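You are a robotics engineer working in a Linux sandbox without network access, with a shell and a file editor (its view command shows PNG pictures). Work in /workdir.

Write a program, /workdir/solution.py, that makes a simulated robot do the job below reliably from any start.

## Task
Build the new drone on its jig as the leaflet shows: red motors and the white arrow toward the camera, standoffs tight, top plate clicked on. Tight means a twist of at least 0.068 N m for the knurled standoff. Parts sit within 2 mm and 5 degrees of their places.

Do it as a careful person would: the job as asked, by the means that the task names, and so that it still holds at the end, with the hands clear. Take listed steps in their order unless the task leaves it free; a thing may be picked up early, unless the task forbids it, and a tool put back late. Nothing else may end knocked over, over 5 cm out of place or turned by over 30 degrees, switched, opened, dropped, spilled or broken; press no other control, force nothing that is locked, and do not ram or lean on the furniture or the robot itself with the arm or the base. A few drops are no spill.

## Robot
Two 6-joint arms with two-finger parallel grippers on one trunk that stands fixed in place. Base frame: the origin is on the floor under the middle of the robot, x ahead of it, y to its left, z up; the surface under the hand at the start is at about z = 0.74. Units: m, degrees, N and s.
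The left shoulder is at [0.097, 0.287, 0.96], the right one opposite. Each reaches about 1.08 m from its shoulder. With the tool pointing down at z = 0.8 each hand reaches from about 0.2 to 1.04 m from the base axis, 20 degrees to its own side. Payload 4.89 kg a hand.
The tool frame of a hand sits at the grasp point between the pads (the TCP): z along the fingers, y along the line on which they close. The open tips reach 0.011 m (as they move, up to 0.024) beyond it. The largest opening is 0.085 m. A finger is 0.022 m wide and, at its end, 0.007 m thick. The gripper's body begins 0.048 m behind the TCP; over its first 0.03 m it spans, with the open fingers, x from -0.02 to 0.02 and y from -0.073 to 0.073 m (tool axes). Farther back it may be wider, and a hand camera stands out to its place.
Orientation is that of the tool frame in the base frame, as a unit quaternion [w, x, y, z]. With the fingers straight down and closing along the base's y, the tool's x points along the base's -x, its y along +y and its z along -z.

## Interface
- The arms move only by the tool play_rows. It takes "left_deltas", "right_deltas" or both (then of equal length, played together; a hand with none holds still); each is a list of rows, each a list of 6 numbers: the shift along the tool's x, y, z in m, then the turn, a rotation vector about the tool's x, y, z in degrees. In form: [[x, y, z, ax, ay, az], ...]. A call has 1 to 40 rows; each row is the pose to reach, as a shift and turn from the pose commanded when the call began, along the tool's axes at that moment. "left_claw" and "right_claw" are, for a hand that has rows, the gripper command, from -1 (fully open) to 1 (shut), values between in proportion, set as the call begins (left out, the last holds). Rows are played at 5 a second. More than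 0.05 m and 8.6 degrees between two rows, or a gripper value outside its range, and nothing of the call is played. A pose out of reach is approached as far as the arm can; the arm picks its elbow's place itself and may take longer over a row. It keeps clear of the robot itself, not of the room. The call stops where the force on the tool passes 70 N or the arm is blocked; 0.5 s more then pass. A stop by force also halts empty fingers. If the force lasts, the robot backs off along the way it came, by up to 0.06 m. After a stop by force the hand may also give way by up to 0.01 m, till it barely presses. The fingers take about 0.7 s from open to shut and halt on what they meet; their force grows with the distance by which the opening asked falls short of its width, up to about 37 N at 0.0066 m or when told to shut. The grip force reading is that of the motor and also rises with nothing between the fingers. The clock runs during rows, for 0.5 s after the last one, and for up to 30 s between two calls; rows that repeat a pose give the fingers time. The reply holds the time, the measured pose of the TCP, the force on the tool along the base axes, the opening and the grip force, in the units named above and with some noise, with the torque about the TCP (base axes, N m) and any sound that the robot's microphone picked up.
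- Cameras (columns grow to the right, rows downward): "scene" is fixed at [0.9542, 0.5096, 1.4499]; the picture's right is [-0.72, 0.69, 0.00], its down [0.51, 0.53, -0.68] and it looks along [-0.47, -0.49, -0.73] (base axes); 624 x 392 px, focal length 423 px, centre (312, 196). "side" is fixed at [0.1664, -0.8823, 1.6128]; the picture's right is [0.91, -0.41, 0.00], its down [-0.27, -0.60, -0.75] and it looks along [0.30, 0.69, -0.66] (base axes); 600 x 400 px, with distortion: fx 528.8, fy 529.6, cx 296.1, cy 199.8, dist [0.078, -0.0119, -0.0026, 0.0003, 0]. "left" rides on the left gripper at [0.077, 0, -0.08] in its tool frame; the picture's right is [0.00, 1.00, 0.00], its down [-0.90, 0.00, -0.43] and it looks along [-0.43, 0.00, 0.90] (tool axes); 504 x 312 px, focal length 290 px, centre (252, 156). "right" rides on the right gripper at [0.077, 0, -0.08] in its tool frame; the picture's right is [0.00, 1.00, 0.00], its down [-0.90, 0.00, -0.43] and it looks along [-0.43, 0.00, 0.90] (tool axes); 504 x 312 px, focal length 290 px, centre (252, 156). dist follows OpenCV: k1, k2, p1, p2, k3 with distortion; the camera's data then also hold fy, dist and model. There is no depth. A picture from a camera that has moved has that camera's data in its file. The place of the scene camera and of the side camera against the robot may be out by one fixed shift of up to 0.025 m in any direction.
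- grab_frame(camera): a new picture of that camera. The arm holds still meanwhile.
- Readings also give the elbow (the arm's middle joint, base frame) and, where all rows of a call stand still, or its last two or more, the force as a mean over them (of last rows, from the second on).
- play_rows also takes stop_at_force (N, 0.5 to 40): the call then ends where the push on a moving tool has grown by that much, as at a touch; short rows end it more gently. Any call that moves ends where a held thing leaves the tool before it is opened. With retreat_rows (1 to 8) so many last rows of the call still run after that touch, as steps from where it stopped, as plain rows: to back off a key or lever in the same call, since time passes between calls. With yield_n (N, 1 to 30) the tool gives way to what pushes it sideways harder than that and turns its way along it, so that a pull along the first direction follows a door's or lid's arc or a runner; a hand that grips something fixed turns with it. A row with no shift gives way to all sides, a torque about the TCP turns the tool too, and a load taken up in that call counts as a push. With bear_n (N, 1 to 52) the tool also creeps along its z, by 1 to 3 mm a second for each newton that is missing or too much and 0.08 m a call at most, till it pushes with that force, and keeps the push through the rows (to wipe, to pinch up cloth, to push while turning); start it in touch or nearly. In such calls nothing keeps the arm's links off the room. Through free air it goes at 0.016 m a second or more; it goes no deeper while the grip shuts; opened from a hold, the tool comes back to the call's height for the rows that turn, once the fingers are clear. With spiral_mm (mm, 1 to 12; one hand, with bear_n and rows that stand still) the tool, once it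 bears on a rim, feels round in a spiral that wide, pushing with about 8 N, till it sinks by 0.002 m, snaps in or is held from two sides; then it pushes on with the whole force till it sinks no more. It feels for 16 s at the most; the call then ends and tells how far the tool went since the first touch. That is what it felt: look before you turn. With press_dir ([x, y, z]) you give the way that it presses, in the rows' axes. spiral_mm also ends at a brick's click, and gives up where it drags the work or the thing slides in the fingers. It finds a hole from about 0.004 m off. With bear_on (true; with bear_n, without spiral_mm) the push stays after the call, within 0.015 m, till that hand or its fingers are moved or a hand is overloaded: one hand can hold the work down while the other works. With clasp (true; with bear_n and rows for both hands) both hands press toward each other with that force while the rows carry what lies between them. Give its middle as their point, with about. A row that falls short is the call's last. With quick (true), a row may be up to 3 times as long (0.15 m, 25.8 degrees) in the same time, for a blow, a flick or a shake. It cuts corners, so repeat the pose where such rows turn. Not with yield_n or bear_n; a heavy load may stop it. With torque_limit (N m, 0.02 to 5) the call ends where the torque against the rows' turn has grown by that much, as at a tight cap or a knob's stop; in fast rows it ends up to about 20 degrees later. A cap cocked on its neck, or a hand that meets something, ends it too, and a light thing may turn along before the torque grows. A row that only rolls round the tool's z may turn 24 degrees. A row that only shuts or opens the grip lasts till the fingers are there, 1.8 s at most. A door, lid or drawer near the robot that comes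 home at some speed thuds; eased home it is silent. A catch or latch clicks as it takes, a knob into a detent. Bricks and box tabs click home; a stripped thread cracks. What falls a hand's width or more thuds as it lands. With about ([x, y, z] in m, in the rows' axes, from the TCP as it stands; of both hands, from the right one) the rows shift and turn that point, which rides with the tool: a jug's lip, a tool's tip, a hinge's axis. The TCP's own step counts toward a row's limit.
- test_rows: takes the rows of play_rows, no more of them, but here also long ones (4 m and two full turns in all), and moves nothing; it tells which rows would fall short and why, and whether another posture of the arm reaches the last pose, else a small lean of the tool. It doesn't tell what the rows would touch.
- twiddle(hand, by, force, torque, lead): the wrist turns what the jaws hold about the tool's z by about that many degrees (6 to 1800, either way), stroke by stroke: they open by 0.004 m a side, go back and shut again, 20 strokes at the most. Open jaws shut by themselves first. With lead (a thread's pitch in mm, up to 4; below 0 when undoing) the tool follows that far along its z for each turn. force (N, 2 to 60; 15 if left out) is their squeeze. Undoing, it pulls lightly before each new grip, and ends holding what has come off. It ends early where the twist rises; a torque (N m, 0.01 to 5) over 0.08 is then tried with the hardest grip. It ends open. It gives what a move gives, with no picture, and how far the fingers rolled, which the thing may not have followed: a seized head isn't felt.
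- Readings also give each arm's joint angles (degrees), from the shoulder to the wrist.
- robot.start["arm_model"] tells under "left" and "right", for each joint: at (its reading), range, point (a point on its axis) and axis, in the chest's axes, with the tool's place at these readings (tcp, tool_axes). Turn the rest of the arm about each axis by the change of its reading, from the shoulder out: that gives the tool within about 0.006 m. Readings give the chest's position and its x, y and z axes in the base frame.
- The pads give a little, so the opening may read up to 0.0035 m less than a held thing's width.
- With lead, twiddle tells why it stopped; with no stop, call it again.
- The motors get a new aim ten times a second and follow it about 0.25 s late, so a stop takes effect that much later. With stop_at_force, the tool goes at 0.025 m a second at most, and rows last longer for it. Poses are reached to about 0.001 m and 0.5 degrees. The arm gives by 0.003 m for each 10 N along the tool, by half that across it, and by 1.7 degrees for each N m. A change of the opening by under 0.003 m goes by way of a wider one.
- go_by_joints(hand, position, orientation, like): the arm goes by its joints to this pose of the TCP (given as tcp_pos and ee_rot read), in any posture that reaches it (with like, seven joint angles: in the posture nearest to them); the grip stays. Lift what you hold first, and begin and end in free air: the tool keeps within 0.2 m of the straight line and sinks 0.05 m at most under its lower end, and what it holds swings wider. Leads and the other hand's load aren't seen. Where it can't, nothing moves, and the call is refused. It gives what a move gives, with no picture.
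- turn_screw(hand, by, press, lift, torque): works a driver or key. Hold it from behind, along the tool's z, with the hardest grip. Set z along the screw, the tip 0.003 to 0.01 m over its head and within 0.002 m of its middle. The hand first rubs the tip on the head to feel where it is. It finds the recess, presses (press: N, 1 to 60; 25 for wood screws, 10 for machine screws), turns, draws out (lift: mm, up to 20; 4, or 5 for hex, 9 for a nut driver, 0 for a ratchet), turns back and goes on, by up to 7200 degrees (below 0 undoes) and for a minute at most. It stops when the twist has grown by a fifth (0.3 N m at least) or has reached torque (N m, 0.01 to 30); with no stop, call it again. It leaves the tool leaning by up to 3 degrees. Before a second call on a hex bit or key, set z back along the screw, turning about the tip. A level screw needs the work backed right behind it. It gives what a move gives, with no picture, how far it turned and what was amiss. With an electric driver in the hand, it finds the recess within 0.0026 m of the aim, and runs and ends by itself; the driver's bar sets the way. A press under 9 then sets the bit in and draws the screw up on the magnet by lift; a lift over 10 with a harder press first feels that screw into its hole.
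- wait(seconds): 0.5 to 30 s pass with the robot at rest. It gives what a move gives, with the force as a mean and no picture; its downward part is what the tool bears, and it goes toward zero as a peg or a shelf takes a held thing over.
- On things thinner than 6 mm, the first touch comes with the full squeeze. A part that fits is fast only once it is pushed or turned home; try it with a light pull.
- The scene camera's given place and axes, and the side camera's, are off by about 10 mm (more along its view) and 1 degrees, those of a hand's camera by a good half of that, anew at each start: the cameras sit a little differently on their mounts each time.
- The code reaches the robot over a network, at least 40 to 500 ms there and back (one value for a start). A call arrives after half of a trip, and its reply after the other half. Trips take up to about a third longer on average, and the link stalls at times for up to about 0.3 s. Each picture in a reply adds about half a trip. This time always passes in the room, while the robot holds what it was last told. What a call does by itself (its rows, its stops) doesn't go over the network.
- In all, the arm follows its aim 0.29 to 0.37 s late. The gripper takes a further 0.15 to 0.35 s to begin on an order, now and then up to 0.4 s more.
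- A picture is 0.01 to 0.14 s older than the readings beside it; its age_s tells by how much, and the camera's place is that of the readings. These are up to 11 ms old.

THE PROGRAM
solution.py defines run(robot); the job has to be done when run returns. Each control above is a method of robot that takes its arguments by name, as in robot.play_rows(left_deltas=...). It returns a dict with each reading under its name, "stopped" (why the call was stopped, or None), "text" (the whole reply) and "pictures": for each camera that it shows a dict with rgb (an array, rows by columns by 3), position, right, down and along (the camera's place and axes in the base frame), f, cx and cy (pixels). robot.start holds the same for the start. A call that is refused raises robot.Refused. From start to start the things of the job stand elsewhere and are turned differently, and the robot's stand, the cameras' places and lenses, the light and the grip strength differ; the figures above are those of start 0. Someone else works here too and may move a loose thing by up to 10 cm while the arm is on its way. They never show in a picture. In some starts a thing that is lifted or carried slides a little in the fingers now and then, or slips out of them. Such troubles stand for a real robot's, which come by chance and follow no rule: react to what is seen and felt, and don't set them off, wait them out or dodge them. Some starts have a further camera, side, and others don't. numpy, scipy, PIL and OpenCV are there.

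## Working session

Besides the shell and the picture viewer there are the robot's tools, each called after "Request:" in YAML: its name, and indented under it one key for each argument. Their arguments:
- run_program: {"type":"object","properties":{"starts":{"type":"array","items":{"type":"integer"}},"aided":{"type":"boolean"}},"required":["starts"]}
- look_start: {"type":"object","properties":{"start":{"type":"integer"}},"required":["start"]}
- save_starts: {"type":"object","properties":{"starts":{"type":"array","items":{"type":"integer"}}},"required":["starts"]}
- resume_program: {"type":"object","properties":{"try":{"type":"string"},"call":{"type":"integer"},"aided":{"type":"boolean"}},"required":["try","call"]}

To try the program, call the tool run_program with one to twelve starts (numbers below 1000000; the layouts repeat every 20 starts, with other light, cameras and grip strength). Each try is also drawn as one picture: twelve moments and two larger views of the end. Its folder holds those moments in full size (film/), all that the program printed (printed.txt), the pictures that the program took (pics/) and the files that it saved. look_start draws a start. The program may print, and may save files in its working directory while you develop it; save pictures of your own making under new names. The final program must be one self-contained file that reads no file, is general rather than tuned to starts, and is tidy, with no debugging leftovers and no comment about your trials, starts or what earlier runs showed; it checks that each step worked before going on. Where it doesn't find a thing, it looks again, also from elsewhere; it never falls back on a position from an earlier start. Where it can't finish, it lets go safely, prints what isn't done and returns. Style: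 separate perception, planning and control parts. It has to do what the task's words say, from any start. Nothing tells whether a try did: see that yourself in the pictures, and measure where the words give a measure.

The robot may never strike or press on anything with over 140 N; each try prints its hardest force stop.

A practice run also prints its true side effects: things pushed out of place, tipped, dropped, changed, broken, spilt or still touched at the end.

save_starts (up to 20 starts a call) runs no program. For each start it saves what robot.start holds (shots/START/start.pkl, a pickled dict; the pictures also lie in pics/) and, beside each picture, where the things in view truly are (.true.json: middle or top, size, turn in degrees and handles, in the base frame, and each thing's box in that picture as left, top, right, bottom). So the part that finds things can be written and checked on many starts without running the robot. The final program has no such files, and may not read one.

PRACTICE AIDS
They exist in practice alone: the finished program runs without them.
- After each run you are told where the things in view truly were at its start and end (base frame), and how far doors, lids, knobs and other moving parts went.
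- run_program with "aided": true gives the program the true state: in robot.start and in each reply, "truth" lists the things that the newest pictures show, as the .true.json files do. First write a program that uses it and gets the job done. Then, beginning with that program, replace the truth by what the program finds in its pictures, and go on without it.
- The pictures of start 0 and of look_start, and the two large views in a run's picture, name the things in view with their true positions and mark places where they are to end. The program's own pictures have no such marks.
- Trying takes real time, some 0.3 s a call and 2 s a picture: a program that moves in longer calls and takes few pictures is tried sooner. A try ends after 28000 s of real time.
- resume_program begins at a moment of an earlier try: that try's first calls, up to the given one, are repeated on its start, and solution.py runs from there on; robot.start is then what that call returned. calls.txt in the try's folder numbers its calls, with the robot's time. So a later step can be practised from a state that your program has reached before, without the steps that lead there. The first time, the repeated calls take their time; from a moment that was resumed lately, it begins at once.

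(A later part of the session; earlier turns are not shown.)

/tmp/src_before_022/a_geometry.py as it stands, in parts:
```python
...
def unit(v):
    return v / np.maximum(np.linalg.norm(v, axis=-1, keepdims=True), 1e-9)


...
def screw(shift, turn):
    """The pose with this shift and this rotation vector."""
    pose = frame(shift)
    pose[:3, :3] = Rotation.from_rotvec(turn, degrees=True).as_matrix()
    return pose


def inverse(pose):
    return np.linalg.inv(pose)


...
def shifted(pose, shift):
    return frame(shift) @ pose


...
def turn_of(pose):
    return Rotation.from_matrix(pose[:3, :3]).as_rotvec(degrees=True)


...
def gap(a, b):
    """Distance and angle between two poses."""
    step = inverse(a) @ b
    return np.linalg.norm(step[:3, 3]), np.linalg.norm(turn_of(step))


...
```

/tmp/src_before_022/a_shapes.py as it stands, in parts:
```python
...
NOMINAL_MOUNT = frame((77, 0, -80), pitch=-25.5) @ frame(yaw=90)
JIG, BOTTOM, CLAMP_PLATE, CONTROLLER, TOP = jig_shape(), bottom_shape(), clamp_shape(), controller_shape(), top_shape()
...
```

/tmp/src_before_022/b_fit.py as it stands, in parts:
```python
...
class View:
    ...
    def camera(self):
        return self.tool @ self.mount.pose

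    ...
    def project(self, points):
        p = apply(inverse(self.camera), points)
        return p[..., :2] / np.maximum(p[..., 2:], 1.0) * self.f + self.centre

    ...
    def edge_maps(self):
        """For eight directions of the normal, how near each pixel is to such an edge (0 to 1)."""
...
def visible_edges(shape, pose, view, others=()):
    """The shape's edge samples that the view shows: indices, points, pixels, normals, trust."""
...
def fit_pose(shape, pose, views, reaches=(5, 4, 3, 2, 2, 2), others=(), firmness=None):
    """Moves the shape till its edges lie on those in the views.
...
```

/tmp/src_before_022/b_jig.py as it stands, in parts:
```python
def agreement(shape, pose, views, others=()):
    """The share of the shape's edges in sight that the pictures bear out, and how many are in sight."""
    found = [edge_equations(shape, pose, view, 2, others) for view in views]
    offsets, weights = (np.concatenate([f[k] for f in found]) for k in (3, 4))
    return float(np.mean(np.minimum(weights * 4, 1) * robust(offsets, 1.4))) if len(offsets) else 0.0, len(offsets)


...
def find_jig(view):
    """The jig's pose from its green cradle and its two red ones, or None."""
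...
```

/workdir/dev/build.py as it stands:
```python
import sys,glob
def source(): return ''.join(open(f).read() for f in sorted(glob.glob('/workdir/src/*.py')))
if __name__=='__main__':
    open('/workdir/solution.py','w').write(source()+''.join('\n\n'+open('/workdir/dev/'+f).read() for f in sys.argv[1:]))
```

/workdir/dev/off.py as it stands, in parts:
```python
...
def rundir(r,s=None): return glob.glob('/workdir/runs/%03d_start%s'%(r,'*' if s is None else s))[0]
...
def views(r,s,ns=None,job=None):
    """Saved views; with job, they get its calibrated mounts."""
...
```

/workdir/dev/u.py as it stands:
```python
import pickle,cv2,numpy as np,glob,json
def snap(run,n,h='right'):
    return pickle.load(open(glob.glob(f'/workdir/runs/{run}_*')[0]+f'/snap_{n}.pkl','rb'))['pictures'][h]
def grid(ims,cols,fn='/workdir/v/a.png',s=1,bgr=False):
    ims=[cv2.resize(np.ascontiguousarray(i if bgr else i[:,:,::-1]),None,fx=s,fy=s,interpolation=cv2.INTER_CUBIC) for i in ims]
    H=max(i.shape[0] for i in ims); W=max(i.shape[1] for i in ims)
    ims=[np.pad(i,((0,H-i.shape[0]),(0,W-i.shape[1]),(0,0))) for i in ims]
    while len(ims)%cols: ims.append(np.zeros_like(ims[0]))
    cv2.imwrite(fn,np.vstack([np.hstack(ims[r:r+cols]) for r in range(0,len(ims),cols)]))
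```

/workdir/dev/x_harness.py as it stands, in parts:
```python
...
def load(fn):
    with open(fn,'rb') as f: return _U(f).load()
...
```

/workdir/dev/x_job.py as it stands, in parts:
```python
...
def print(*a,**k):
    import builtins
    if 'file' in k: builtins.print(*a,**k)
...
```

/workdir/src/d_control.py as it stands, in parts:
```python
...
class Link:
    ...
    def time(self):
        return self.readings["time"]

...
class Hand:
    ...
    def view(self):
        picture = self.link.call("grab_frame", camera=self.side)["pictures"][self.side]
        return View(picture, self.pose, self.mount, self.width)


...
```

View /workdir/runs/022_start62/film.png

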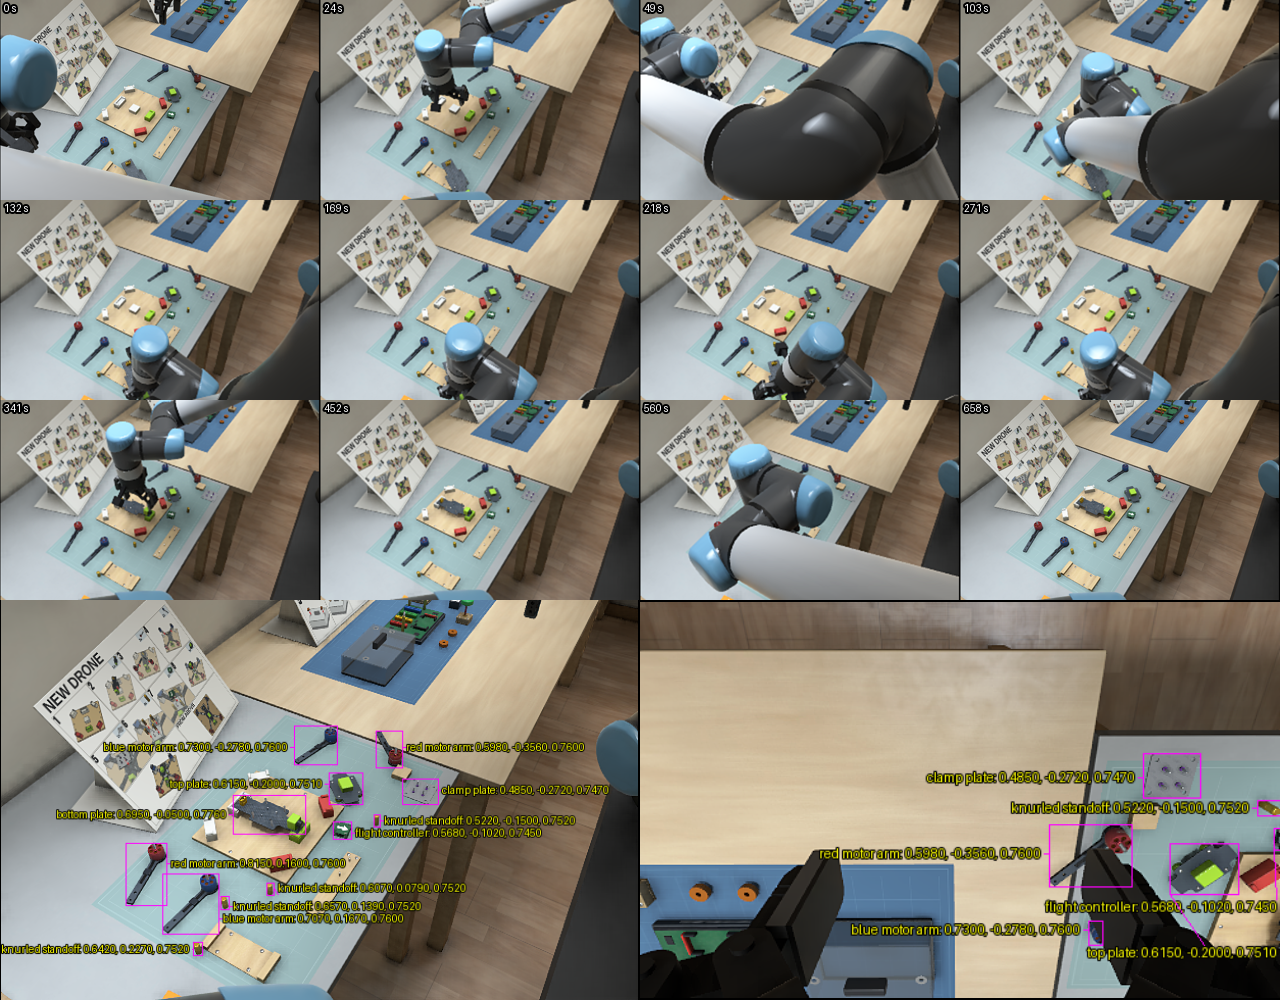

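```bash
cd /workdir; cat src/b_fit.py | sed -n 1,154p; sed -n 1,104p src/b_jig.py
```

```text
# ======================================================================================
# Perception
# ======================================================================================
class View:
    """One picture of a hand's camera, with the pose of the tool when it was taken."""

    def __init__(self, picture, tool, mount, width):
        self.rgb, self.tool, self.mount = picture["rgb"], tool, mount
        self.f, self.centre = picture["f"], np.array([picture["cx"], picture["cy"]]) - 0.5
        self.size = np.array(self.rgb.shape[1::-1])
        self.fingers = finger_shape(round(width))
        smooth = cv2.GaussianBlur(self.rgb.astype(np.float32), (0, 0), 0.6)
        self.slopes = [cv2.Scharr(smooth, cv2.CV_32F, *order) / 32 for order in ((1, 0), (0, 1))]

    @property
    def camera(self):
        return self.tool @ self.mount.pose

    @property
    def balanced(self):
        """The picture without the camera's colour cast."""
        return cv2.GaussianBlur(self.rgb.astype(np.float32), (0, 0), 0.6) * np.float32(self.mount.gains)

    def in_hand(self):
        """The same view in the tool's frame, for what the hand holds."""
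        view = copy.copy(self)
        view.tool = np.eye(4)
        return view

    def project(self, points):
        p = apply(inverse(self.camera), points)
        return p[..., :2] / np.maximum(p[..., 2:], 1.0) * self.f + self.centre

    def rays(self, pixels):
        flat = (np.asarray(pixels, float) - self.centre) / self.f
        return np.concatenate([flat, np.ones_like(flat[..., :1])], -1) @ self.camera[:3, :3].T

    def on_level(self, pixels, z):
        rays, eye = self.rays(pixels), self.camera[:3, 3]
        return eye + rays * ((z - eye[2]) / rays[..., 2:])

    def shows(self, points, others=(), border=3):
        """Which points lie in the picture, not behind the fingers or the other things."""
        pixels = self.project(points)
        free = ((pixels > border) & (pixels < self.size - 1 - border)).all(-1)
        for shape, pose, margin in [(self.fingers, self.tool, 0.8)] + [(t.shape, t.pose, 0.0) for t in others]:
            if free.any():
                back = inverse(pose)
                free[free] = ~shape.hides(apply(back, points[free]), apply(back, self.camera[:3, 3]), margin)
        return free

    def edge_maps(self):
        """For eight directions of the normal, how near each pixel is to such an edge (0 to 1)."""
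        maps = []
        for angle in np.arange(8) * np.pi / 8:
            c, s = np.float32(np.cos(angle)), np.float32(np.sin(angle))
            across = np.linalg.norm(self.slopes[0] * c + self.slopes[1] * s, axis=2)
            along = np.linalg.norm(self.slopes[0] * s - self.slopes[1] * c, axis=2)
            strength = np.clip((across - 2 * along - 2) / 10, 0, 1)
            maps.append(cv2.GaussianBlur(cv2.dilate(strength, np.ones((3, 3))), (0, 0), 1.2))
        return (np.array(maps) * 255).astype(np.uint8)

    def nearest_edges(self, pixels, normals, reach):
        """For each pixel, the offset along its normal of the best edge within reach, and its strength."""
        offsets = np.arange(-reach - 0.5, reach + 0.6, 0.5)
        grid = (pixels[:, None] + offsets[None, :, None] * normals[:, None]).astype(np.float32)
        gx, gy = (cv2.remap(s, grid, None, cv2.INTER_CUBIC) for s in self.slopes)
        nx, ny = normals[:, 0, None, None], normals[:, 1, None, None]
        across, along = np.linalg.norm(gx * nx + gy * ny, axis=2), np.linalg.norm(gx * ny - gy * nx, axis=2)
        middle = across[:, 1:-1]
        peak = (middle >= across[:, :-2]) & (middle > across[:, 2:]) & (middle > 1.5 * along[:, 1:-1])
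        best = np.argmax(peak * np.sqrt(middle) * np.exp(-(offsets[1:-1] / reach) ** 2), axis=1)
        row = np.arange(len(best))
        before, at, after = (across[row, best + k] for k in range(3))
        fine = 0.25 * (after - before) / np.maximum(2 * at - before - after, 1e-6)
        return offsets[best + 1] + np.clip(fine, -0.25, 0.25), at * peak[row, best]


class Mount:
    """Where a camera sits on its hand, and the gains that take its colour cast away."""

    def __init__(self):
        self.pose, self.gains = NOMINAL_MOUNT.copy(), np.ones(3)


def visible_edges(shape, pose, view, others=()):
    """The shape's edge samples that the view shows: indices, points, pixels, normals, trust."""
    eye = apply(inverse(pose), view.camera[:3, 3])
    points, tangents, out, shown = shape.edges_from(eye)
    outside = points + 0.15 * np.c_[out[:, :2], np.abs(out[:, 2])]
    shown[shown] = ~shape.hides_own(outside[shown], shape.owner[shown], eye)
    world = apply(pose, points)
    shown[shown] = view.shows(world[shown], others)
    index = np.flatnonzero(shown)
    world, pixels = world[index], view.project(world[index])

    def image_step(vectors):
        return view.project(world + vectors @ pose[:3, :3].T) - pixels

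    along = unit(image_step(tangents[index] * 0.1))
    normals = np.c_[along[:, 1], -along[:, 0]]
    normals *= np.where(dot(normals, image_step(out[index] * 0.1)) < 0, -1, 1)[:, None]
    # The two rims of a thin plate blur into each other when they are a pixel or two apart.
    twin = np.abs(dot(image_step(shape.rows[index, 11:12] * UP), normals))
    side_shows = dot(shape.rows[index, 6:9], eye - points[index]) > 0
    trust = np.where(side_shows & (twin > 0.6) & (twin < 3), 0.25, 1.0)
    return index, world, pixels, normals, trust


def edge_equations(shape, pose, view, reach, others=()):
    """Matches the shape's edges in one view: points, pixels per mm of each, offsets, weights."""
    index, world, pixels, normals, trust = visible_edges(shape, pose, view, others)
    if not len(index):
        return index, world, world, trust, trust
    offsets, strength = view.nearest_edges(pixels, normals, reach)
    camera = view.camera
    p = apply(inverse(camera), world)
    gain = np.c_[normals, -dot(normals, p[:, :2]) / p[:, 2]] * (view.f / p[:, 2:])
    return index, world, gain @ camera[:3, :3].T, offsets, trust * np.clip((strength - 2) / 8, 0, 1)


def pose_rows(world, gain, pivot):
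    """How a shift, and a turn about the pivot, move each matched edge in the picture."""
    return np.c_[gain, np.radians(np.cross(world - pivot, gain))]


def robust(offsets, scale):
    return 1 / (1 + (offsets / scale) ** 2) ** 2


def fit_pose(shape, pose, views, reaches=(5, 4, 3, 2, 2, 2), others=(), firmness=None):
    """Moves the shape till its edges lie on those in the views.

    firmness gives, for the shifts and turns along the base axes, how far (mm, degrees) the
    first pose may be out.
    """
    first = pose
    middle = shape.rows[:, :3].mean(0)
    prior = np.diag(1 / np.square(firmness if firmness is not None else [30, 30, 30, 30, 30, 30], dtype=float))
    for reach in reaches:
        pivot = apply(pose, middle)
        found = [edge_equations(shape, pose, view, reach, others) for view in views]
        world, gain, offsets, weights = (np.concatenate([f[k] for f in found]) for k in range(1, 5))
        rows = pose_rows(world, gain, pivot)
        drift = np.r_[pivot - apply(first, middle), turn_of(pose @ inverse(first))]
        step = np.zeros(6)
        for scale in (reach, reach / 2, reach / 3):
            weighted = rows.T * (weights * robust(offsets - rows @ step, scale))
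            step = np.linalg.solve(weighted @ rows + prior + np.eye(6) * 0.02, weighted @ offsets - prior @ drift)
        pose = shifted(turned_about(pose, pivot, step[3:]), step[:3])
    return pose


def agreement(shape, pose, views, others=()):
    """The share of the shape's edges in sight that the pictures bear out, and how many are in sight."""
    found = [edge_equations(shape, pose, view, 2, others) for view in views]
    offsets, weights = (np.concatenate([f[k] for f in found]) for k in (3, 4))
    return float(np.mean(np.minimum(weights * 4, 1) * robust(offsets, 1.4))) if len(offsets) else 0.0, len(offsets)


# For each colour: ranges of hue (degrees), each with the least saturation and brightness.
COLOURS = {"red": [(335, 14, 0.4, 30)], "blue": [(205, 260, 0.36, 20)], "lime": [(66, 100, 0.45, 50)],
           "brass": [(39, 68, 0.42, 50), (33, 39, 0.58, 60)], "orange": [(18, 38, 0.68, 60)]}


def round_kernel(size):
    return cv2.getStructuringElement(cv2.MORPH_ELLIPSE, (int(size) | 1,) * 2)


def colour_mask(view, colour):
    """The pixels of a colour. The purple spacers are joined into one patch; white is white on green."""
    picture, per_mm = view.balanced, view.f / (view.camera[2, 3] - TABLE)
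    hsv = cv2.cvtColor(picture, cv2.COLOR_RGB2HSV)
    red, green, blue = cv2.split(picture)
    if colour == "purple":
        purple = np.minimum(red + 12, blue) - green
        dots = (purple - cv2.GaussianBlur(np.maximum(purple, 0), (0, 0), 4 * per_mm) > 6) & (purple > 9)
        dots &= green < cv2.GaussianBlur(green, (0, 0), 4 * per_mm) - 10
        return cv2.dilate(dots.astype(np.uint8), round_kernel(24 * per_mm))
    if colour == "white":
        least = picture.min(2)
        bright = cv2.morphologyEx(least, cv2.MORPH_TOPHAT, round_kernel(15 * per_mm)) > 0.3 * least
        return (bright & (hsv[..., 1] < 0.2) & (cv2.GaussianBlur(green - red, (0, 0), 7 * per_mm) > 5)).astype(np.uint8)
    mask = np.any([((hsv[..., 0] - low) % 360 < (high - low) % 360) & (hsv[..., 1:] > least).all(-1)
                   for low, high, *least in COLOURS[colour]], axis=0).astype(np.uint8)
    if colour != "brass":
        mask = cv2.morphologyEx(mask, cv2.MORPH_CLOSE, round_kernel(7 * per_mm))
    mask = cv2.drawContours(mask, cv2.findContours(mask, cv2.RETR_EXTERNAL, cv2.CHAIN_APPROX_SIMPLE)[0], -1, 1, -1)
    return cv2.morphologyEx(mask, cv2.MORPH_OPEN, round_kernel(3 * per_mm))


def spots(view, colour, z, least, most):
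    """The middles of the whole patches of a colour, taken to lie at height z, with an area (mm2) in the given range."""
    _, _, stats, middles = cv2.connectedComponentsWithStats(colour_mask(view, colour))
    points = view.on_level(middles[1:], z)
    depths = apply(inverse(view.camera), points)[:, 2]
    areas = stats[1:, cv2.CC_STAT_AREA] * (depths / view.f) ** 2
    whole = ((stats[1:, :2] > 0) & (stats[1:, :2] + stats[1:, 2:4] < view.size)).all(1)
    return points[whole & (depths > 0) & (areas > least) & (areas < most)]


def find_jig(view):
    """The jig's pose from its green cradle and its two red ones, or None."""
    best, best_score = None, 0.4
    reds, greens = spots(view, "red", TABLE + 27, 250, 2000), spots(view, "lime", TABLE + 27, 250, 2000)
    for (left, right), green in itertools.product(itertools.permutations(reds, 2), greens):
        across = left - right
        pose = frame((left + right) / 2 * (1, 1, 0) + UP * TABLE, np.degrees(np.arctan2(-across[0], across[1])))
        pose = pose @ frame((79, 0, 0))
        if abs(np.linalg.norm(across) - 158) < 15 and np.linalg.norm(apply(pose, (-69, 0, 27)) - green) < 12:
            pose = fit_pose(JIG, pose, [view], (7, 5, 3, 2), firmness=(30, 30, 30, 1, 1, 10))
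            score, _ = agreement(JIG, pose, [view])
            if score > best_score:
                best, best_score = frame(pose[:3, 3], yaw_of(pose)), score
    return best


def calibrate(jig, views):
    """Fits the jig's pose and the cameras' mounts together. Returns the jig's pose."""
    mounts = list({id(view.mount): view.mount for view in views}.values())
    hints = [fit_pose(JIG, jig, [view], (14, 10, 7, 5, 3), firmness=(20, 20, 20, 1, 1, 2)) for view in views]
    slack = np.r_[100, 100, 100, 0.02, 0.02, 100, np.tile([10, 10, 10, 1, 1, 1], len(mounts))]
    for reach in (0, 3, 2, 2, 2):
        rows, offsets, weights = [], [], []
        for view, hint in zip(views, hints):
            seen = jig if reach else hint
            _, world, gain, offset, weight = edge_equations(JIG, seen, view, reach or 2)
            offset = offset + dot(gain, world - apply(jig @ inverse(seen), world))
            row, camera = np.zeros((len(world), len(slack))), view.camera
            own, first = -pose_rows(world, gain, camera[:3, 3]), 6 + 6 * mounts.index(view.mount)
            row[:, :6] = pose_rows(world, gain, jig[:3, 3])
            row[:, first:first + 6] = np.c_[own[:, :3] @ camera[:3, :3], own[:, 3:] @ camera[:3, :3]]
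            rows, offsets, weights = rows + [row], offsets + [offset], weights + [weight]
        rows, offsets, weights = (np.concatenate(part) for part in (rows, offsets, weights))
        step = np.zeros(len(slack))
        for scale in (2, 1, 0.7) if reach else (30, 8, 4, 2, 1):
            weighted = rows.T * (weights * robust(offsets - rows @ step, scale))
            step = np.linalg.solve(weighted @ rows + np.diag(slack ** -2), weighted @ offsets)
        jig = frame(jig[:3, 3] + step[:3], yaw_of(jig) + step[5])
        for mount, change in zip(mounts, step[6:].reshape(-1, 6)):
            mount.pose = mount.pose @ screw(change[:3], change[3:])
    return jig


def balance_colours(jig, views):
    """Sets the gains of the views' camera so that the jig's white block comes out grey."""
    points = apply(jig, [(x, y, SEAT) for x in range(-12, 13, 4) for y in range(-12, 13, 4)])
    pixels = [np.round(view.project(points[view.shows(points)])).astype(int) for view in views]
    colours = np.vstack([view.rgb[p[:, 1], p[:, 0]] for view, p in zip(views, pixels)]).astype(float)
    colours = colours[colours.max(1) < 250]
    if len(colours) > 20:
        white = np.median(colours, axis=0)
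        views[0].mount.gains = white.mean() / white
```

```bash
cd /workdir/dev; cat > t27.py <<'EOF'
from off import *
for r,s in [(22,k) for k in range(60,72)]+[(19,42)]:
    f=sorted(glob.glob(rundir(r,s)+'/ck_*.pkl'),key=lambda f:int(f.split('_')[-2]))[0]; job=load(f); n=int(f.split('_')[-2])
    V=views(r,s,range(n),job)
    for side,h in job.hands.items():
        d=inverse(NOMINAL_MOUNT)@h.mount.pose
        print(s,side[0],np.round(np.r_[d[:3,3],turn_of(d)],1),{k:np.round(v,3).tolist() for k,v in h.mount.__dict__.items() if k not in('pose','gains','balance')},[round(a,2) for v in V if v.side==side for a,c in [agreement(JIG,job.scene.jig,[v])] if c>200])
EOF
python3 t27.py | sed 's/np.float64//g' | cut -c1-200
```

```text
60 r [ 8.2 -2.   2.8 -0.2  0.1  0.1] {} [0.76, 0.79, 0.85, 0.84, 0.82, 0.8, 0.88, 0.83, 0.77, 0.83, 0.89, 0.83, 0.81, 0.84]
60 l [-4.9  1.6 -6.   0.5 -0.3  0. ] {} [0.77, 0.83, 0.8, 0.73, 0.82, 0.87, 0.81, 0.84, 0.85]
61 r [-1.  -3.7 -1.4  0.2 -0.1 -0.2] {} [0.77, 0.77, 0.81, 0.79, 0.77, 0.78, 0.69, 0.83, 0.79, 0.79, 0.78, 0.81, 0.76, 0.82, 0.8]
61 l [-3.8 -4.3  8.   0.3  0.5 -0. ] {} [0.75, 0.79, 0.75, 0.84, 0.66, 0.75, 0.79]
62 r [ -1.6   5.4 -13.6   0.    0.3   0.2] {} [0.78, 0.72, 0.81, 0.8, 0.78, 0.82, 0.78, 0.81, 0.77, 0.75, 0.87, 0.79, 0.77, 0.81]
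62 l [-9.7  1.1 -0.1  0.4  2.8  1.2] {} [0.52, 0.66, 0.58, 0.32, 0.23, 0.35, 0.28]
63 r [ 4.5  3.2  4.4 -0.6  1.   0.6] {} [0.77, 0.75, 0.81, 0.72, 0.76, 0.8, 0.81, 0.81, 0.78, 0.79, 0.86, 0.8, 0.76, 0.82]
63 l [-5.9  0.8 -5.3  0.5  0.6 -0.3] {} [0.74, 0.8, 0.84, 0.73, 0.82, 0.85, 0.77, 0.82, 0.78]
64 r [-5.   3.7 -1.1 -0.  -0.3 -0.4] {} [0.78, 0.84, 0.83, 0.83, 0.8, 0.74, 0.73, 0.82, 0.8, 0.82, 0.86, 0.83, 0.77, 0.84]
64 l [-2.  -1.8 -1.8  0.5 -0.4 -0.3] {} [0.81, 0.74, 0.88, 0.85, 0.8, 0.84, 0.83, 0.85, 0.82]
65 r [ 4.   2.3  8.5 -0.2  0.5 -0. ] {} [0.75, 0.77, 0.78, 0.78, 0.76, 0.63, 0.78, 0.79, 0.76, 0.79, 0.85, 0.76, 0.77, 0.81]
65 l [ 0.1 -5.9  5.7 -0.1  0.1  0.7] {} [0.83, 0.81, 0.86, 0.67, 0.83, 0.81, 0.85]
66 r [-0.6 -2.  -2.  -0.   0.2  0.1] {} [0.73, 0.81, 0.73, 0.75, 0.75, 0.83, 0.8, 0.79, 0.76, 0.78, 0.84, 0.79, 0.8, 0.79]
66 l [ 1.4  1.6 -0.3  0.5 -0.3 -0.1] {} [0.72, 0.73, 0.79, 0.85, 0.77, 0.78, 0.79, 0.83]
67 r [ 1.6  3.3 -2.5  0.4  0.  -0.1] {} [0.67, 0.74, 0.68, 0.67, 0.67, 0.8, 0.8, 0.75, 0.68, 0.72, 0.81, 0.72, 0.72, 0.79]
67 l [ 1.8  2.1  5.   0.5 -0.2  0.3] {} [0.8, 0.84, 0.81, 0.75, 0.79, 0.76, 0.74, 0.83]
68 r [ 1.1 -1.3 -8.2  0.2  0.1 -0.3] {} [0.8, 0.76, 0.81, 0.79, 0.77, 0.85, 0.88, 0.81, 0.78, 0.81, 0.85, 0.82, 0.82, 0.83]
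68 l [ 2.9 -1.4  3.2  0.2 -0.6  0.2] {} [0.72, 0.8, 0.72, 0.79, 0.84, 0.78, 0.79, 0.8]
69 r [ 3.   0.3  2.3 -0.  -0.4  0. ] {} [0.81, 0.72, 0.85, 0.86, 0.77, 0.77, 0.81, 0.83, 0.79, 0.81, 0.87, 0.8, 0.79, 0.85]
69 l [-5.5 -1.1  0.8 -0.6 -0.5 -0.1] {} [0.74, 0.79, 0.75, 0.8, 0.73, 0.84, 0.77, 0.74, 0.8]
70 r [ 5.4 -0.6  2.7 -0.2  0.1  0.3] {} [0.81, 0.8, 0.82, 0.81, 0.81, 0.68, 0.86, 0.8, 0.81, 0.82, 0.88, 0.81, 0.79, 0.85]
70 l [-1.4 -4.2  5.2  0.3  0.4  0. ] {} [0.81, 0.86, 0.87, 0.81, 0.83, 0.89, 0.8, 0.81, 0.84]
71 r [ 2.7 -5.5  0.6 -0.  -0.4  0. ] {} [0.79, 0.71, 0.77, 0.76, 0.8, 0.74, 0.83, 0.86, 0.79, 0.75, 0.78, 0.83, 0.77, 0.81, 0.81]
71 l [ 0.4  2.6 17.2  0.3  0.5  0.5] {} [0.78, 0.84, 0.83, 0.88, 0.85, 0.8, 0.85]
42 r [-1.5  1.7 11.3  0.5  0.1 -0. ] {} [0.73, 0.83, 0.77, 0.85, 0.81, 0.82, 0.81, 0.77, 0.82, 0.83, 0.81, 0.88, 0.81, 0.82, 0.85]
42 l [-0.7  0.1 -3.1 -0.2 -0.1 -0.3] {} [0.8, 0.85, 0.82, 0.83, 0.81, 0.81, 0.79, 0.83]
```

```bash
cd /workdir; python3 - <<'EOF'
p='src/b_jig.py'; s=open(p).read()
s=s.replace('''def calibrate(jig, views):
    """Fits the jig's pose and the cameras' mounts together. Returns the jig's pose."""
    mounts = list({id(view.mount): view.mount for view in views}.values())
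    hints = [fit_pose(JIG, jig, [view], (14, 10, 7, 5, 3), firmness=(20, 20, 20, 1, 1, 2)) for view in views]
''','''def jig_as_seen(jig, view):
    """Where the jig seems to be in a view whose camera may sit well off its place; None if that is unclear."""
    shifts = itertools.product((0, -10, 10, -20, 20), (0, -10, 10, -20, 20), (0, -15, 15))
    starts = [shifted(jig, view.camera[:3, :3] @ shift) for shift in shifts]
    _, world, _, normals, _ = visible_edges(JIG, jig, view)
    sector = np.round(np.arctan2(normals[:, 1], normals[:, 0]) * 8 / np.pi).astype(int) % 8

    def likeness(start):
        column, row = np.clip(np.round(view.project(world + (start - jig)[:3, 3])), 0, view.size - 1).astype(int).T
        return view.edge_maps[sector, row, column].mean()

    for start in [jig] + sorted(starts, key=likeness, reverse=True)[:5]:
        pose = fit_pose(JIG, start, [view], (10, 7, 5, 3, 2), firmness=(20, 20, 20, 1, 1, 2))
        if agreement(JIG, pose, [view])[0] > 0.62:
            return pose
    return None


def calibrate(jig, views):
    """Fits the jig's pose and the cameras' mounts together. Returns the jig's pose."""
    mounts = list({id(view.mount): view.mount for view in views}.values())
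    hints = [jig_as_seen(jig, view) for view in views]
''')
s=s.replace('''            seen = jig if reach else hint
''','''            seen = jig if reach else hint
            if seen is None:
                continue
''')
open(p,'w').write(s)
EOF
cd dev; cat > t28.py <<'EOF'
from off import *
from multiprocessing import Pool
def go(a):
    r,s,size=a; rng=np.random.default_rng(s+size)
    f=sorted(glob.glob(rundir(r,s)+'/ck_*.pkl'),key=lambda f:int(f.split('_')[-2]))[0]; job=load(f); n=int(f.split('_')[-2])
    V=views(r,s,range(n),job); true={k:h.mount.pose.copy() for k,h in job.hands.items()}
    for k,h in job.hands.items(): h.mount.pose=true[k]@screw(unit(rng.normal(size=3))*size,rng.normal(size=3)*0.5) if size else NOMINAL_MOUNT.copy()
    jig=next((j for v in V[:1] for j in [find_jig(v)]),None)
    if jig is None: return '%d %d nojig'%(s,size)
    t=time.process_time(); U=[v for v in V[1:] if len(visible_edges(JIG,jig,v)[0])>200]
    H=sum(jig_as_seen(jig,v) is not None for v in U); t1=time.process_time()-t
    jig=calibrate(jig,U)
    return '%d %d %d/%d %.0fs '%(s,size,H,len(U),t1)+' '.join('%s %.1f %.2f'%(k[0],gap(h.mount.pose,true[k])[0],np.mean([agreement(JIG,jig,[v])[0] for v in U if v.side==k])) for k,h in job.hands.items())+' jig %.1f'%gap(jig,job.scene.jig)[0]
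with Pool(os.cpu_count()) as p: R=p.map(go,[(22,s,z) for z in (0,18,26) for s in range(60,72)])
for k in range(12): print(' | '.join(R[k::12]))
EOF
nproc; time OMP_NUM_THREADS=1 python3 t28.py
```

```text
2
60 0 22/23 8s r 0.0 0.82 l 0.0 0.81 jig 0.0 | 60 18 20/21 7s r 0.1 0.83 l 0.1 0.81 jig 0.0 | 60 26 12/21 13s r 0.1 0.82 l 0.5 0.83 jig 0.1
61 0 22/22 5s r 0.0 0.79 l 0.0 0.77 jig 0.0 | 61 18 21/23 8s r 0.0 0.79 l 0.1 0.75 jig 0.0 | 61 26 nojig
62 0 22/22 6s r 0.2 0.80 l 16.8 0.79 jig 0.2 | 62 18 20/20 7s r 0.2 0.79 l 16.8 0.81 jig 0.2 | 62 26 13/17 11s r 0.2 0.79 l 16.5 0.80 jig 0.2
63 0 21/21 8s r 0.0 0.79 l 0.0 0.79 jig 0.0 | 63 18 21/22 7s r 0.0 0.79 l 0.1 0.80 jig 0.0 | 63 26 18/21 9s r 0.1 0.79 l 0.4 0.80 jig 0.1
64 0 22/22 6s r 0.0 0.81 l 0.0 0.82 jig 0.0 | 64 18 21/23 10s r 0.0 0.81 l 0.2 0.81 jig 0.0 | 64 26 16/21 10s r 0.1 0.81 l 0.4 0.81 jig 0.0
65 0 20/20 6s r 0.0 0.77 l 0.0 0.81 jig 0.0 | 65 18 20/22 8s r 0.0 0.77 l 0.0 0.81 jig 0.0 | 65 26 20/21 9s r 0.0 0.77 l 0.0 0.81 jig 0.0
66 0 21/21 5s r 0.0 0.79 l 0.0 0.78 jig 0.0 | 66 18 20/21 8s r 0.0 0.78 l 0.1 0.78 jig 0.0 | 66 26 18/23 11s r 0.0 0.79 l 0.1 0.78 jig 0.0
67 0 22/22 6s r 0.0 0.74 l 0.0 0.79 jig 0.0 | 67 18 21/22 9s r 0.1 0.73 l 0.0 0.79 jig 0.0 | 67 26 14/22 14s r 0.1 0.72 l 0.2 0.79 jig 0.0
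68 0 22/22 6s r 0.0 0.81 l 0.0 0.78 jig 0.0 | 68 18 17/21 10s r 0.1 0.82 l 0.4 0.79 jig 0.1 | 68 26 19/22 10s r 0.0 0.81 l 0.0 0.78 jig 0.0
69 0 22/22 6s r 0.0 0.81 l 0.0 0.77 jig 0.0 | 69 18 21/22 9s r 0.1 0.81 l 0.0 0.77 jig 0.0 | 69 26 18/21 11s r 0.1 0.81 l 0.1 0.77 jig 0.0
70 0 22/22 5s r 0.0 0.81 l 0.0 0.84 jig 0.0 | 70 18 21/21 7s r 0.0 0.81 l 0.3 0.84 jig 0.0 | 70 26 17/22 12s r 0.0 0.81 l 0.0 0.84 jig 0.0
71 0 22/22 7s r 0.0 0.79 l 0.0 0.82 jig 0.0 | 71 18 19/21 10s r 0.1 0.79 l 0.3 0.83 jig 0.1 | 71 26 11/21 13s r 0.1 0.79 l 27.7 0.17 jig 0.1
real	5m42.586s
user	9m43.266s
sys	0m5.154s
```

```bash
cd /workdir; F='^  #[0-9]+ [0-9]+s [lr] rows[0-9]+ .*g[0-9]+ *$|^  #[0-9]* grab|^frame|^RECOVER'; grep -v -E "$F" runs/022_start68/log.txt | tail -32 | uniq | cut -c1-200 | head -12; echo; grep -v -E "$F" runs/022_start67/log.txt | sed -n '/^STEP 3/,$p' | uniq | cut -c1-210 | head -50;  echo; grep -v -E "$F" runs/022_start71/log.txt | sed -n '/^STEP 9/,$p' | uniq | cut -c1-210 | head -24
```

```text
follow blue motor arm  pin [-0.3  0.  -0.   0.   0.   0.1] 0.77 free [-0.9  0.   0.4 -0.   0.8  0.1] 0.76 
   miss [-0.2  0.4 16.8]
  #218 365s l rows23 {'stop_at_force': 2} [670.6 126.6 808.9] F [-0.6, -0.6, -0.4] w27.8 g40 stopped in row 15 (left): TOUCH  
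   miss [-0.8  0.2  5.1]
   miss [-0.6 -0.3  0.5]
measure blue motor arm [-0.28  0.12 27.  ][44.97  0.    0.  ] -> True [-0.7   0.08 25.86][44.89 -0.12  0.22] [0.7, 0.73, 0.78]
CHECK blue motor arm True [ 0.6  -1.08  0.34]
STEP 4 True cpu 3
  #228 377s r wait {'seconds': 0.5} [ 401.7 -521.3 1051.2] F [-0.3, 0.1, 0.8] w85.0 g0   
CHECKPOINT 228 step
measure blue motor arm [ 104.62 -231.06    2.5 ][-2.38  1.46  0.33] -> False [ 104.62 -231.06    2.5 ][-2.38  1.46  0.33] [0.02, 0.01, 0.01]
TROUBLE there is no way to grip the blue motor arm

STEP 3 True cpu 3
  #199 353s r wait {'seconds': 0.5} [621.3 -24.9 853.5] F [-0.4, -1.2, 0.1] w85.3 g0   
CHECKPOINT 199 step
measure blue motor arm [ 104.52 -289.22   -0.67][88.27  0.44 -0.53] -> True [ 104.09 -289.52    1.45][88.42  0.61  0.01] [0.89, 0.87, 0.77]
TAKE right blue motor arm [ 104.09 -289.52    1.45][88.42  0.61  0.01] grip [107.6    0.    35.93][180.   0. 180.] to [ 0.42  0.27 27.  ][45.07  0.    0.  ]
load blue motor arm [107.26  -0.14  35.84][-179.9    -0.32  179.67] pin [-0.6  0.5  0.  -0.   0.  -0.3] 0.73 free [-0.9  0.5  0.3 -0.   0.5 -0.3]
  #215 382s r rows8  [723.   70.1 847.1] F [0.6, -0.4, -0.2] w0.0 g26 stopped in row 8 (right): the held thing left the tool; the commanded pose is now the measured one  
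TROUBLE the right hand stopped on its way: stopped in row 8 (right hand): the held thing left the tool; the commanded pose is now the measured one
SEARCH blue motor arm [723.   70.1 847.1]
measure blue motor arm [113.44  26.55   0.39][-74.4   -0.21  -0.75] -> False [113.44  26.55   0.39][-74.4   -0.21  -0.75] [0.11, 0.18, 0.12]
SEARCH blue motor arm [777.77718653 -38.43852138 760.34144482]
SEARCH blue motor arm None
found blue motor arm [117.16  37.34   3.12][-72.76   0.72  33.05] 0.46
measure blue motor arm [117.16  37.34   3.12][-72.76   0.72  33.05] -> False [117.16  37.34   3.12][-72.76   0.72  33.05] [0.14, 0.24, 0.25]
SEARCH blue motor arm [773.04579559 -30.570893   758.83087741]
found blue motor arm [120.87  36.65  -3.99][-75.03  -4.2   31.43] 0.47
measure blue motor arm [120.87  36.65  -3.99][-75.03  -4.2   31.43] -> False [120.87  36.65  -3.99][-75.03  -4.2   31.43] [0.19, 0.21, 0.19]
SEARCH blue motor arm [774.09644639 -29.93784771 757.78425045]
SEARCH blue motor arm None
found blue motor arm [117.56  36.59   2.01][-72.86   0.64  34.19] 0.47
measure blue motor arm [117.56  36.59   2.01][-72.86   0.64  34.19] -> False [117.56  36.59   2.01][-72.86   0.64  34.19] [0.11, 0.16, 0.12]
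SEARCH blue motor arm [773.00674777 -31.41070077 757.6043495 ]
SEARCH blue motor arm None
found blue motor arm [118.59  36.32   0.51][-73.38  -0.33  34.42] 0.45
measure blue motor arm [118.59  36.32   0.51][-73.38  -0.33  34.42] -> False [118.59  36.32   0.51][-73.38  -0.33  34.42] [0.09, 0.12, 0.13]
SEARCH blue motor arm [773.28147503 -31.52396416 757.20244973]
STEP 3 False cpu 121
END 3

STEP 9 True cpu 6
  #383 934s r wait {'seconds': 0.5} [ 400.  -520.3 1052. ] F [0.6, 0.3, 0.2] w85.2 g0   
CHECKPOINT 383 step
measure standoff [-161.88 -208.62    0.03][-0.06  0.    0.  ] -> True [-162.23 -208.8     0.03][-0.06 -0.   -0.  ] [0.92, 0.86, 0.84]
TAKE right standoff [-162.23 -208.8     0.03][-0.06 -0.   -0.  ] grip [-0.  0. 39.][100.   0. 180.] to [ 20.99 -21.43  33.5 ][39.93  0.    0.  ]
load standoff [-0.09 -0.57 38.46][ 99.82  -0.31 179.81] pin [-0.3  0.7  0.  -0.  -0.  -0. ] 0.87 free [-0.4  0.7  0.4 -0.  -0.6 -0. ]
SEAT standoff [ 20.99 -21.43  33.5 ][39.93  0.    0.  ]
follow standoff SLID pin [-5.4  0.2 -1.   0.  -7.1  0. ] 0.78 free [-5.4  0.2 -0.8 -0.  -7.6 -0. ] 0.78 
   miss [ 0.2  0.1 12.6]
  #400 965s r rows18 {'stop_at_force': 2} [715.2 -19.5 811.9] F [0.8, 0.4, 0.7] w9.4 g39 stopped in row 14 (right): TOUCH  
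   miss [ 0.4 -0.1  0.7]
  #403 988s r twiddle {'by': 1800, 'force': 15, 'torque': 0.08, 'lead': 0.5} [716.4 -21.5 812.2] F [1.0, -0.8, 0.0] w0.0 g31 the grip shut on nothing  90.0
TROUBLE the standoff has left the fingers
measure standoff [ 20.99 -21.43  33.5 ][39.93  0.    0.  ] -> False [ 20.99 -21.43  33.5 ][39.93  0.    0.  ] [0.21, 0.1, 0.25]
SEARCH standoff [716.97090457 -21.48497024 785.03839857]
SEARCH standoff None
STEP 9 False cpu 126
END 9
```

```bash
cd /workdir; ls runs/022_start67/film runs/022_start68/film | head -40; cat dev/u.py
```

```text
runs/022_start67/film:
00_0s.png
01_39s.png
02_79s.png
03_153s.png
04_215s.png
05_299s.png
06_466s.png
07_647s.png
08_846s.png
09_994s.png
10_1163s.png
11_1327s.png

runs/022_start68/film:
00_0s.png
01_18s.png
02_39s.png
03_64s.png
04_112s.png
05_132s.png
06_168s.png
07_200s.png
08_240s.png
09_301s.png
10_359s.png
11_429s.png
import pickle,cv2,numpy as np,glob,json
def snap(run,n,h='right'):
    return pickle.load(open(glob.glob(f'/workdir/runs/{run}_*')[0]+f'/snap_{n}.pkl','rb'))['pictures'][h]
def grid(ims,cols,fn='/workdir/v/a.png',s=1,bgr=False):
    ims=[cv2.resize(np.ascontiguousarray(i if bgr else i[:,:,::-1]),None,fx=s,fy=s,interpolation=cv2.INTER_CUBIC) for i in ims]
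    H=max(i.shape[0] for i in ims); W=max(i.shape[1] for i in ims)
    ims=[np.pad(i,((0,H-i.shape[0]),(0,W-i.shape[1]),(0,0))) for i in ims]
    while len(ims)%cols: ims.append(np.zeros_like(ims[0]))
    cv2.imwrite(fn,np.vstack([np.hstack(ims[r:r+cols]) for r in range(0,len(ims),cols)]))
```

```bash
cd /workdir/dev; grep -n -E '^  #(39[0-9]|40[0-9]) ' ../runs/022_start71/log.txt | cut -c1-130 | sed -n 3,16p; cat > t29.py <<'EOF'
from off import *
V=views(22,71,range(392,412)); print([v.n for v in V])
ims=[cv2.resize(v.rgb[110:312,150:354],None,fx=2,fy=2,interpolation=cv2.INTER_CUBIC) for v in V[:3]]
W=views(22,67,range(216,236)); print([v.n for v in W])
grid(ims+[cv2.resize(v.rgb,None,fx=.81,fy=.81) for v in (V[-1:]+W[:5])],3)
EOF
python3 t29.py
```

```text
532:  #392 950s r rows3  [ 533.5 -208.6  800.3] F [-0.2, 1.1, 0.5] w19.4 g0   
533:  #393 953s r rows8 {'stop_at_force': 4} [ 534.3 -209.1  778.3] F [0.8, 0.2, -0.5] w19.4 g0   
534:  #394 954s r rows2 {'claw': 1.0} [ 534.3 -209.   778.2] F [-0.1, -0.8, -0.6] w9.4 g39   
535:  #395 grab_frame right
537:  #396 956s r rows4  [ 534.4 -209.2  812.9] F [0.1, 0.9, -0.4] w9.4 g38   
538:  #397 959s r rows8  [716.4 -21.4 856. ] F [0.2, 0.4, -0.7] w9.4 g39   
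540:  #398 grab_frame right
542:  #399 961s r rows4  [715.  -19.3 823.8] F [0.1, -0.5, 0.5] w9.4 g39   
544:  #400 965s r rows18 {'stop_at_force': 2} [715.2 -19.5 811.9] F [0.8, 0.4, 0.7] w9.4 g39 stopped in row 14 (right): TOUCH  
546:  #401 966s r rows2 {'claw': 0.56} [715.2 -19.5 811.9] F [0.0, 0.0, -0.2] w18.6 g0   
547:  #402 968s r rows2  [716.6 -21.4 815. ] F [0.4, -0.2, 0.0] w18.6 g0   
548:  #403 988s r twiddle {'by': 1800, 'force': 15, 'torque': 0.08, 'lead': 0.5} [716.4 -21.5 812.2] F [1.0, -0.8, 0.0] w0.0 g31 t
551:  #404 990s r rows2 {'claw': 0.79} [716.4 -21.5 812.2] F [-0.2, -0.5, 0.2] w9.9 g0   
552:  #405 991s r rows5  [716.6 -21.6 859.4] F [-0.9, 0.1, -0.5] w9.9 g0   
[395, 398, 407, 409, 411]
[220, 222, 224, 226, 228, 230, 233, 235]
```

View /workdir/v/a.png

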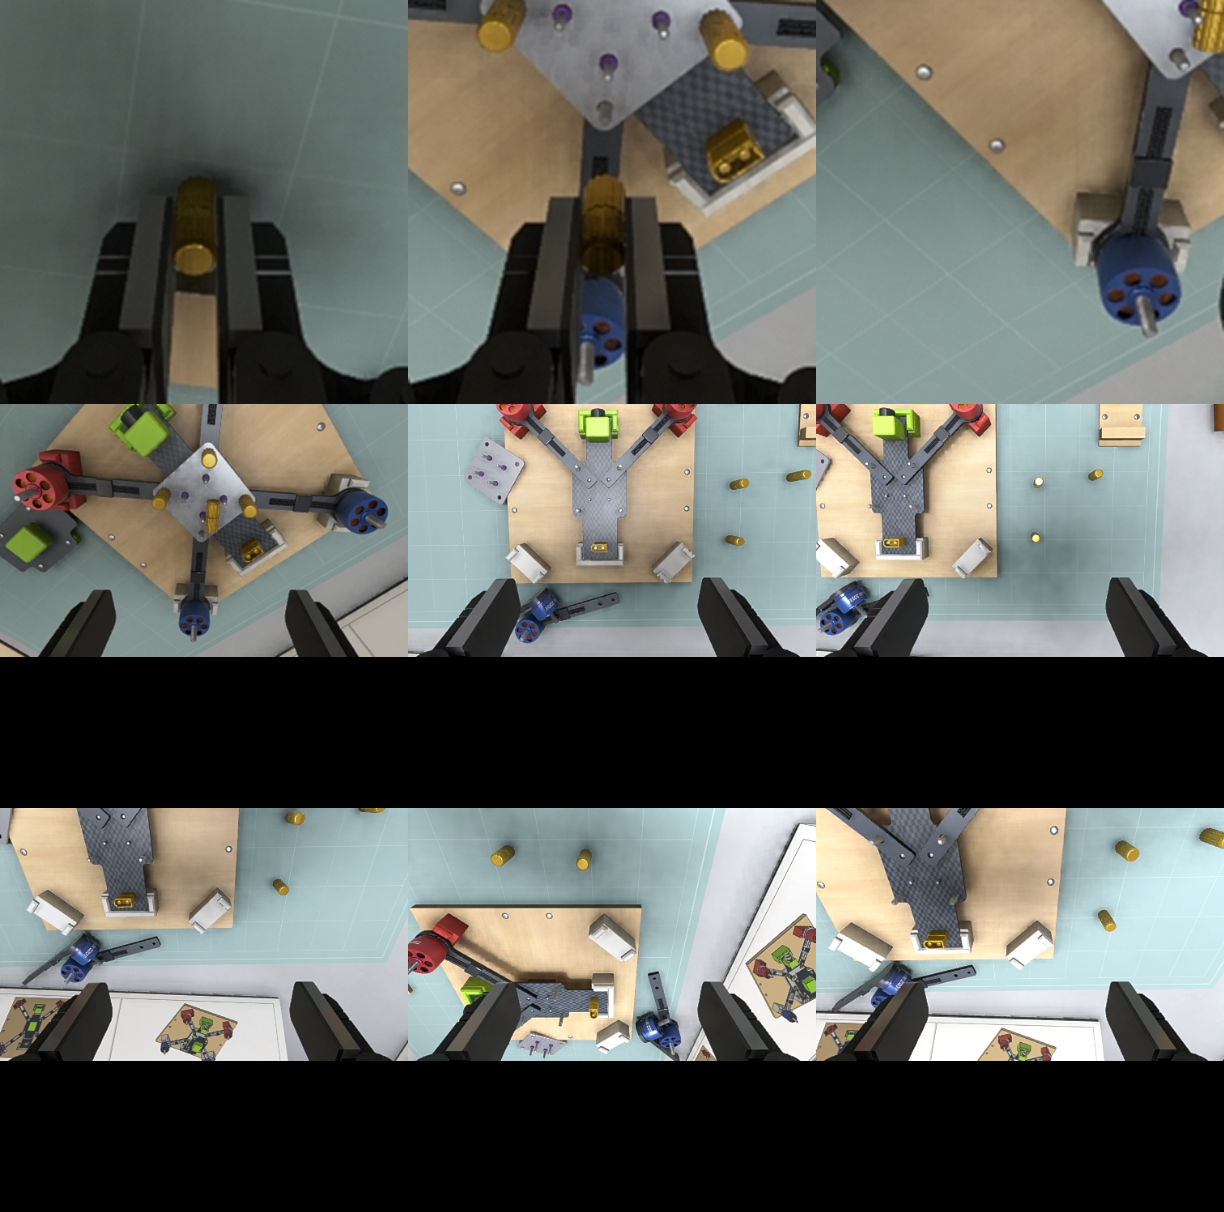

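```bash
cd /workdir
grep -H SLID runs/019_start*/log.txt runs/022_start*/log.txt | sed 's/runs.//; s/.log.txt:follow//; s/_start/ /; s/ free.*//' | sort -k3,3 | cut -c1-100; echo; for f in runs/019_start*/log.txt runs/022_start*/log.txt; do awk '/^   miss/{m=$0} /twiddle/{if(m!=""){print m; m=""}}' $f; done | tr -d '[]' | awk '{printf "%s ", $4}'; echo; grep -H -E 'held thing left|has left the' runs/019_start*/log.txt runs/022_start*/log.txt | grep ' rows' | sed 's/runs.//; s/.log.txt: *//' | cut -c1-112
```

```text
019 29 blue motor arm SLID pin [-0.4  0.3 -0.6  0.2  3.6 -3.7] 0.77
019 41 blue motor arm SLID pin [-0.5  0.3  0.2 -0.  -1.8 -3.4] 0.83
019 55 bottom plate SLID pin [-0.  -0.1  0.5 -0.  -2.7 -0.1] 0.76
022 63 bottom plate SLID pin [-0.3 -0.3  0.8  0.  -5.7  0.1] 0.73
019 26 clamp plate SLID pin [ 0.7 -0.2 -0.3 -0.1 -4.2 -1.1] 0.68
022 69 clamp plate SLID pin [ 0.8  0.5  3.4 -0.1  0.3 -0.1] 0.70
019 41 flight controller SLID pin [ 0.5 -0.3  2.  -0.  -0.3  0. ] 0.74
019 55 flight controller SLID pin [ 0.4  0.4  2.8  0.  -0.3 -0.6] 0.73
022 63 flight controller SLID pin [ 0.3  0.4  1.8 -0.2  0.3  1.1] 0.64
022 64 flight controller SLID pin [-0.5 -0.2  1.9  0.  -0.6  0.3] 0.74
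019 26 red motor arm SLID pin [-0.6 -0.1  0.4 -0.1 -3.7  0.2] 0.71
019 52 red motor arm SLID pin [-0.8  0.2  1.2  0.3 -3.3 -2.7] 0.72
019 55 red motor arm SLID pin [-1.2 -0.3  1.   0.  -2.7  3.2] 0.79
019 54 standoff SLID pin [-0.5 -1.1  0.2  0.  -0.3  0. ] 0.72
019 54 standoff SLID pin [-0.8 -0.4  0.6  0.   0.9  0. ] 0.74
019 58 standoff SLID pin [ -3.1   0.5  -1.1   0.  -10.9   0. ] 0.69
022 65 standoff SLID pin [ 0.2 -0.7  0.9  0.  -1.   0. ] 0.92
022 65 standoff SLID pin [-0.3 -1.2  1.   0.  -2.6  0. ] 0.87
022 65 standoff SLID pin [-1.  -0.8  0.5  0.  -0.7  0. ] 0.80
022 68 standoff SLID pin [-0.8 -0.3  0.8  0.  -1.   0. ] 0.88
022 68 standoff SLID pin [-1.1 -1.   0.8  0.  -1.9  0. ] 0.90
022 71 standoff SLID pin [-5.4  0.2 -1.   0.  -7.1  0. ] 0.78
019 29 top plate SLID pin [-0.1 -0.1  2.6 -0.   0.5 -0.4] 0.74
019 42 top plate SLID pin [-0.4 -0.1  4.9 -0.1 -0.4 -0.1] 0.68
022 64 top plate SLID pin [-1.  -0.   5.7 -0.   0.1  0.3] 0.72

2.6 2.9 2.5 2.7 2.7 2.4 2.9 2.8 2.6 2.7 2.6 2.9 2.3 2.7 2.6 2.7 3. 2.5 2.7 2.8 2.5 3.6 2.6 2.9 2.5 2.6 2.6 2.7 2.4 2.9 2.6 2.7 3. 2.5 3.4 2.8 2.5 2.6 2.6 3.1 0.7 2.3 2.8 2.7 2.7 2.6 2.6 2.7 2.5 2.9 2.9 2.7 2.7 2.6 2.7 2.7 2.9 2.9 4. 2.6 2.5 3.5 2.8 2.5 2.7 2.2 2.7 2.6 2.5 2.5 2.9 2.4 2.5 2.6 2.9 3. 3. 2.3 2.8 2.8 2.9 2.8 2.6 0.7 
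019_start26#127 251s r rows12  [ 658.1 -144.4  841.9] F [0.4, -1.6, -1.1] w0.1 g30 stopped in row 10 (right): th
019_start26#181 336s r rows21  [823.  -66.5 841.1] F [0.2, 0.5, -1.1] w0.1 g32 stopped in row 7 (right): the hel
019_start26#233 417s r rows19  [ 830.2 -363.1  811.9] F [-0.1, -1.0, 0.9] w0.0 g32 stopped in row 1 (right): the
019_start53#100 177s l rows9  [834.1  44.5 810.5] F [0.1, -0.3, 0.1] w0.1 g22 stopped in row 1 (left): the held 
019_start53#178 304s r rows8  [ 822.8 -203.1  809.5] F [-0.5, -1.0, 0.2] w0.1 g21 stopped in row 1 (right): the 
019_start54#70 120s l rows21  [560.5 285.8 829.6] F [-0.4, -0.3, 0.2] w0.0 g32 stopped in row 8 (left): the held
019_start54#553 1274s r rows20  [607.3 -49.3 829.3] F [0.1, 0.2, -0.4] w0.0 g32 stopped in row 15 (right): the h
022_start62#129 200s l rows4  [479.  232.7 804.3] F [0.2, 0.4, 0.6] w0.0 g25 stopped in row 4 (left): the held t
022_start65#69 142s r rows7  [ 526.  -240.1  817.1] F [-0.3, 0.6, 0.7] w0.0 g32 stopped in row 7 (right): the he
022_start65#588 1409s r rows13  [ 644.1 -406.7  809.7] F [0.1, -0.4, -0.2] w0.0 g31 stopped in row 1 (right): th
022_start66#229 385s r rows22  [725.2 169.6 809.3] F [1.0, -0.6, -1.4] w0.0 g21 stopped in row 1 (right): the he
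022_start67#215 382s r rows8  [723.   70.1 847.1] F [0.6, -0.4, -0.2] w0.0 g26 stopped in row 8 (right): the hel
```

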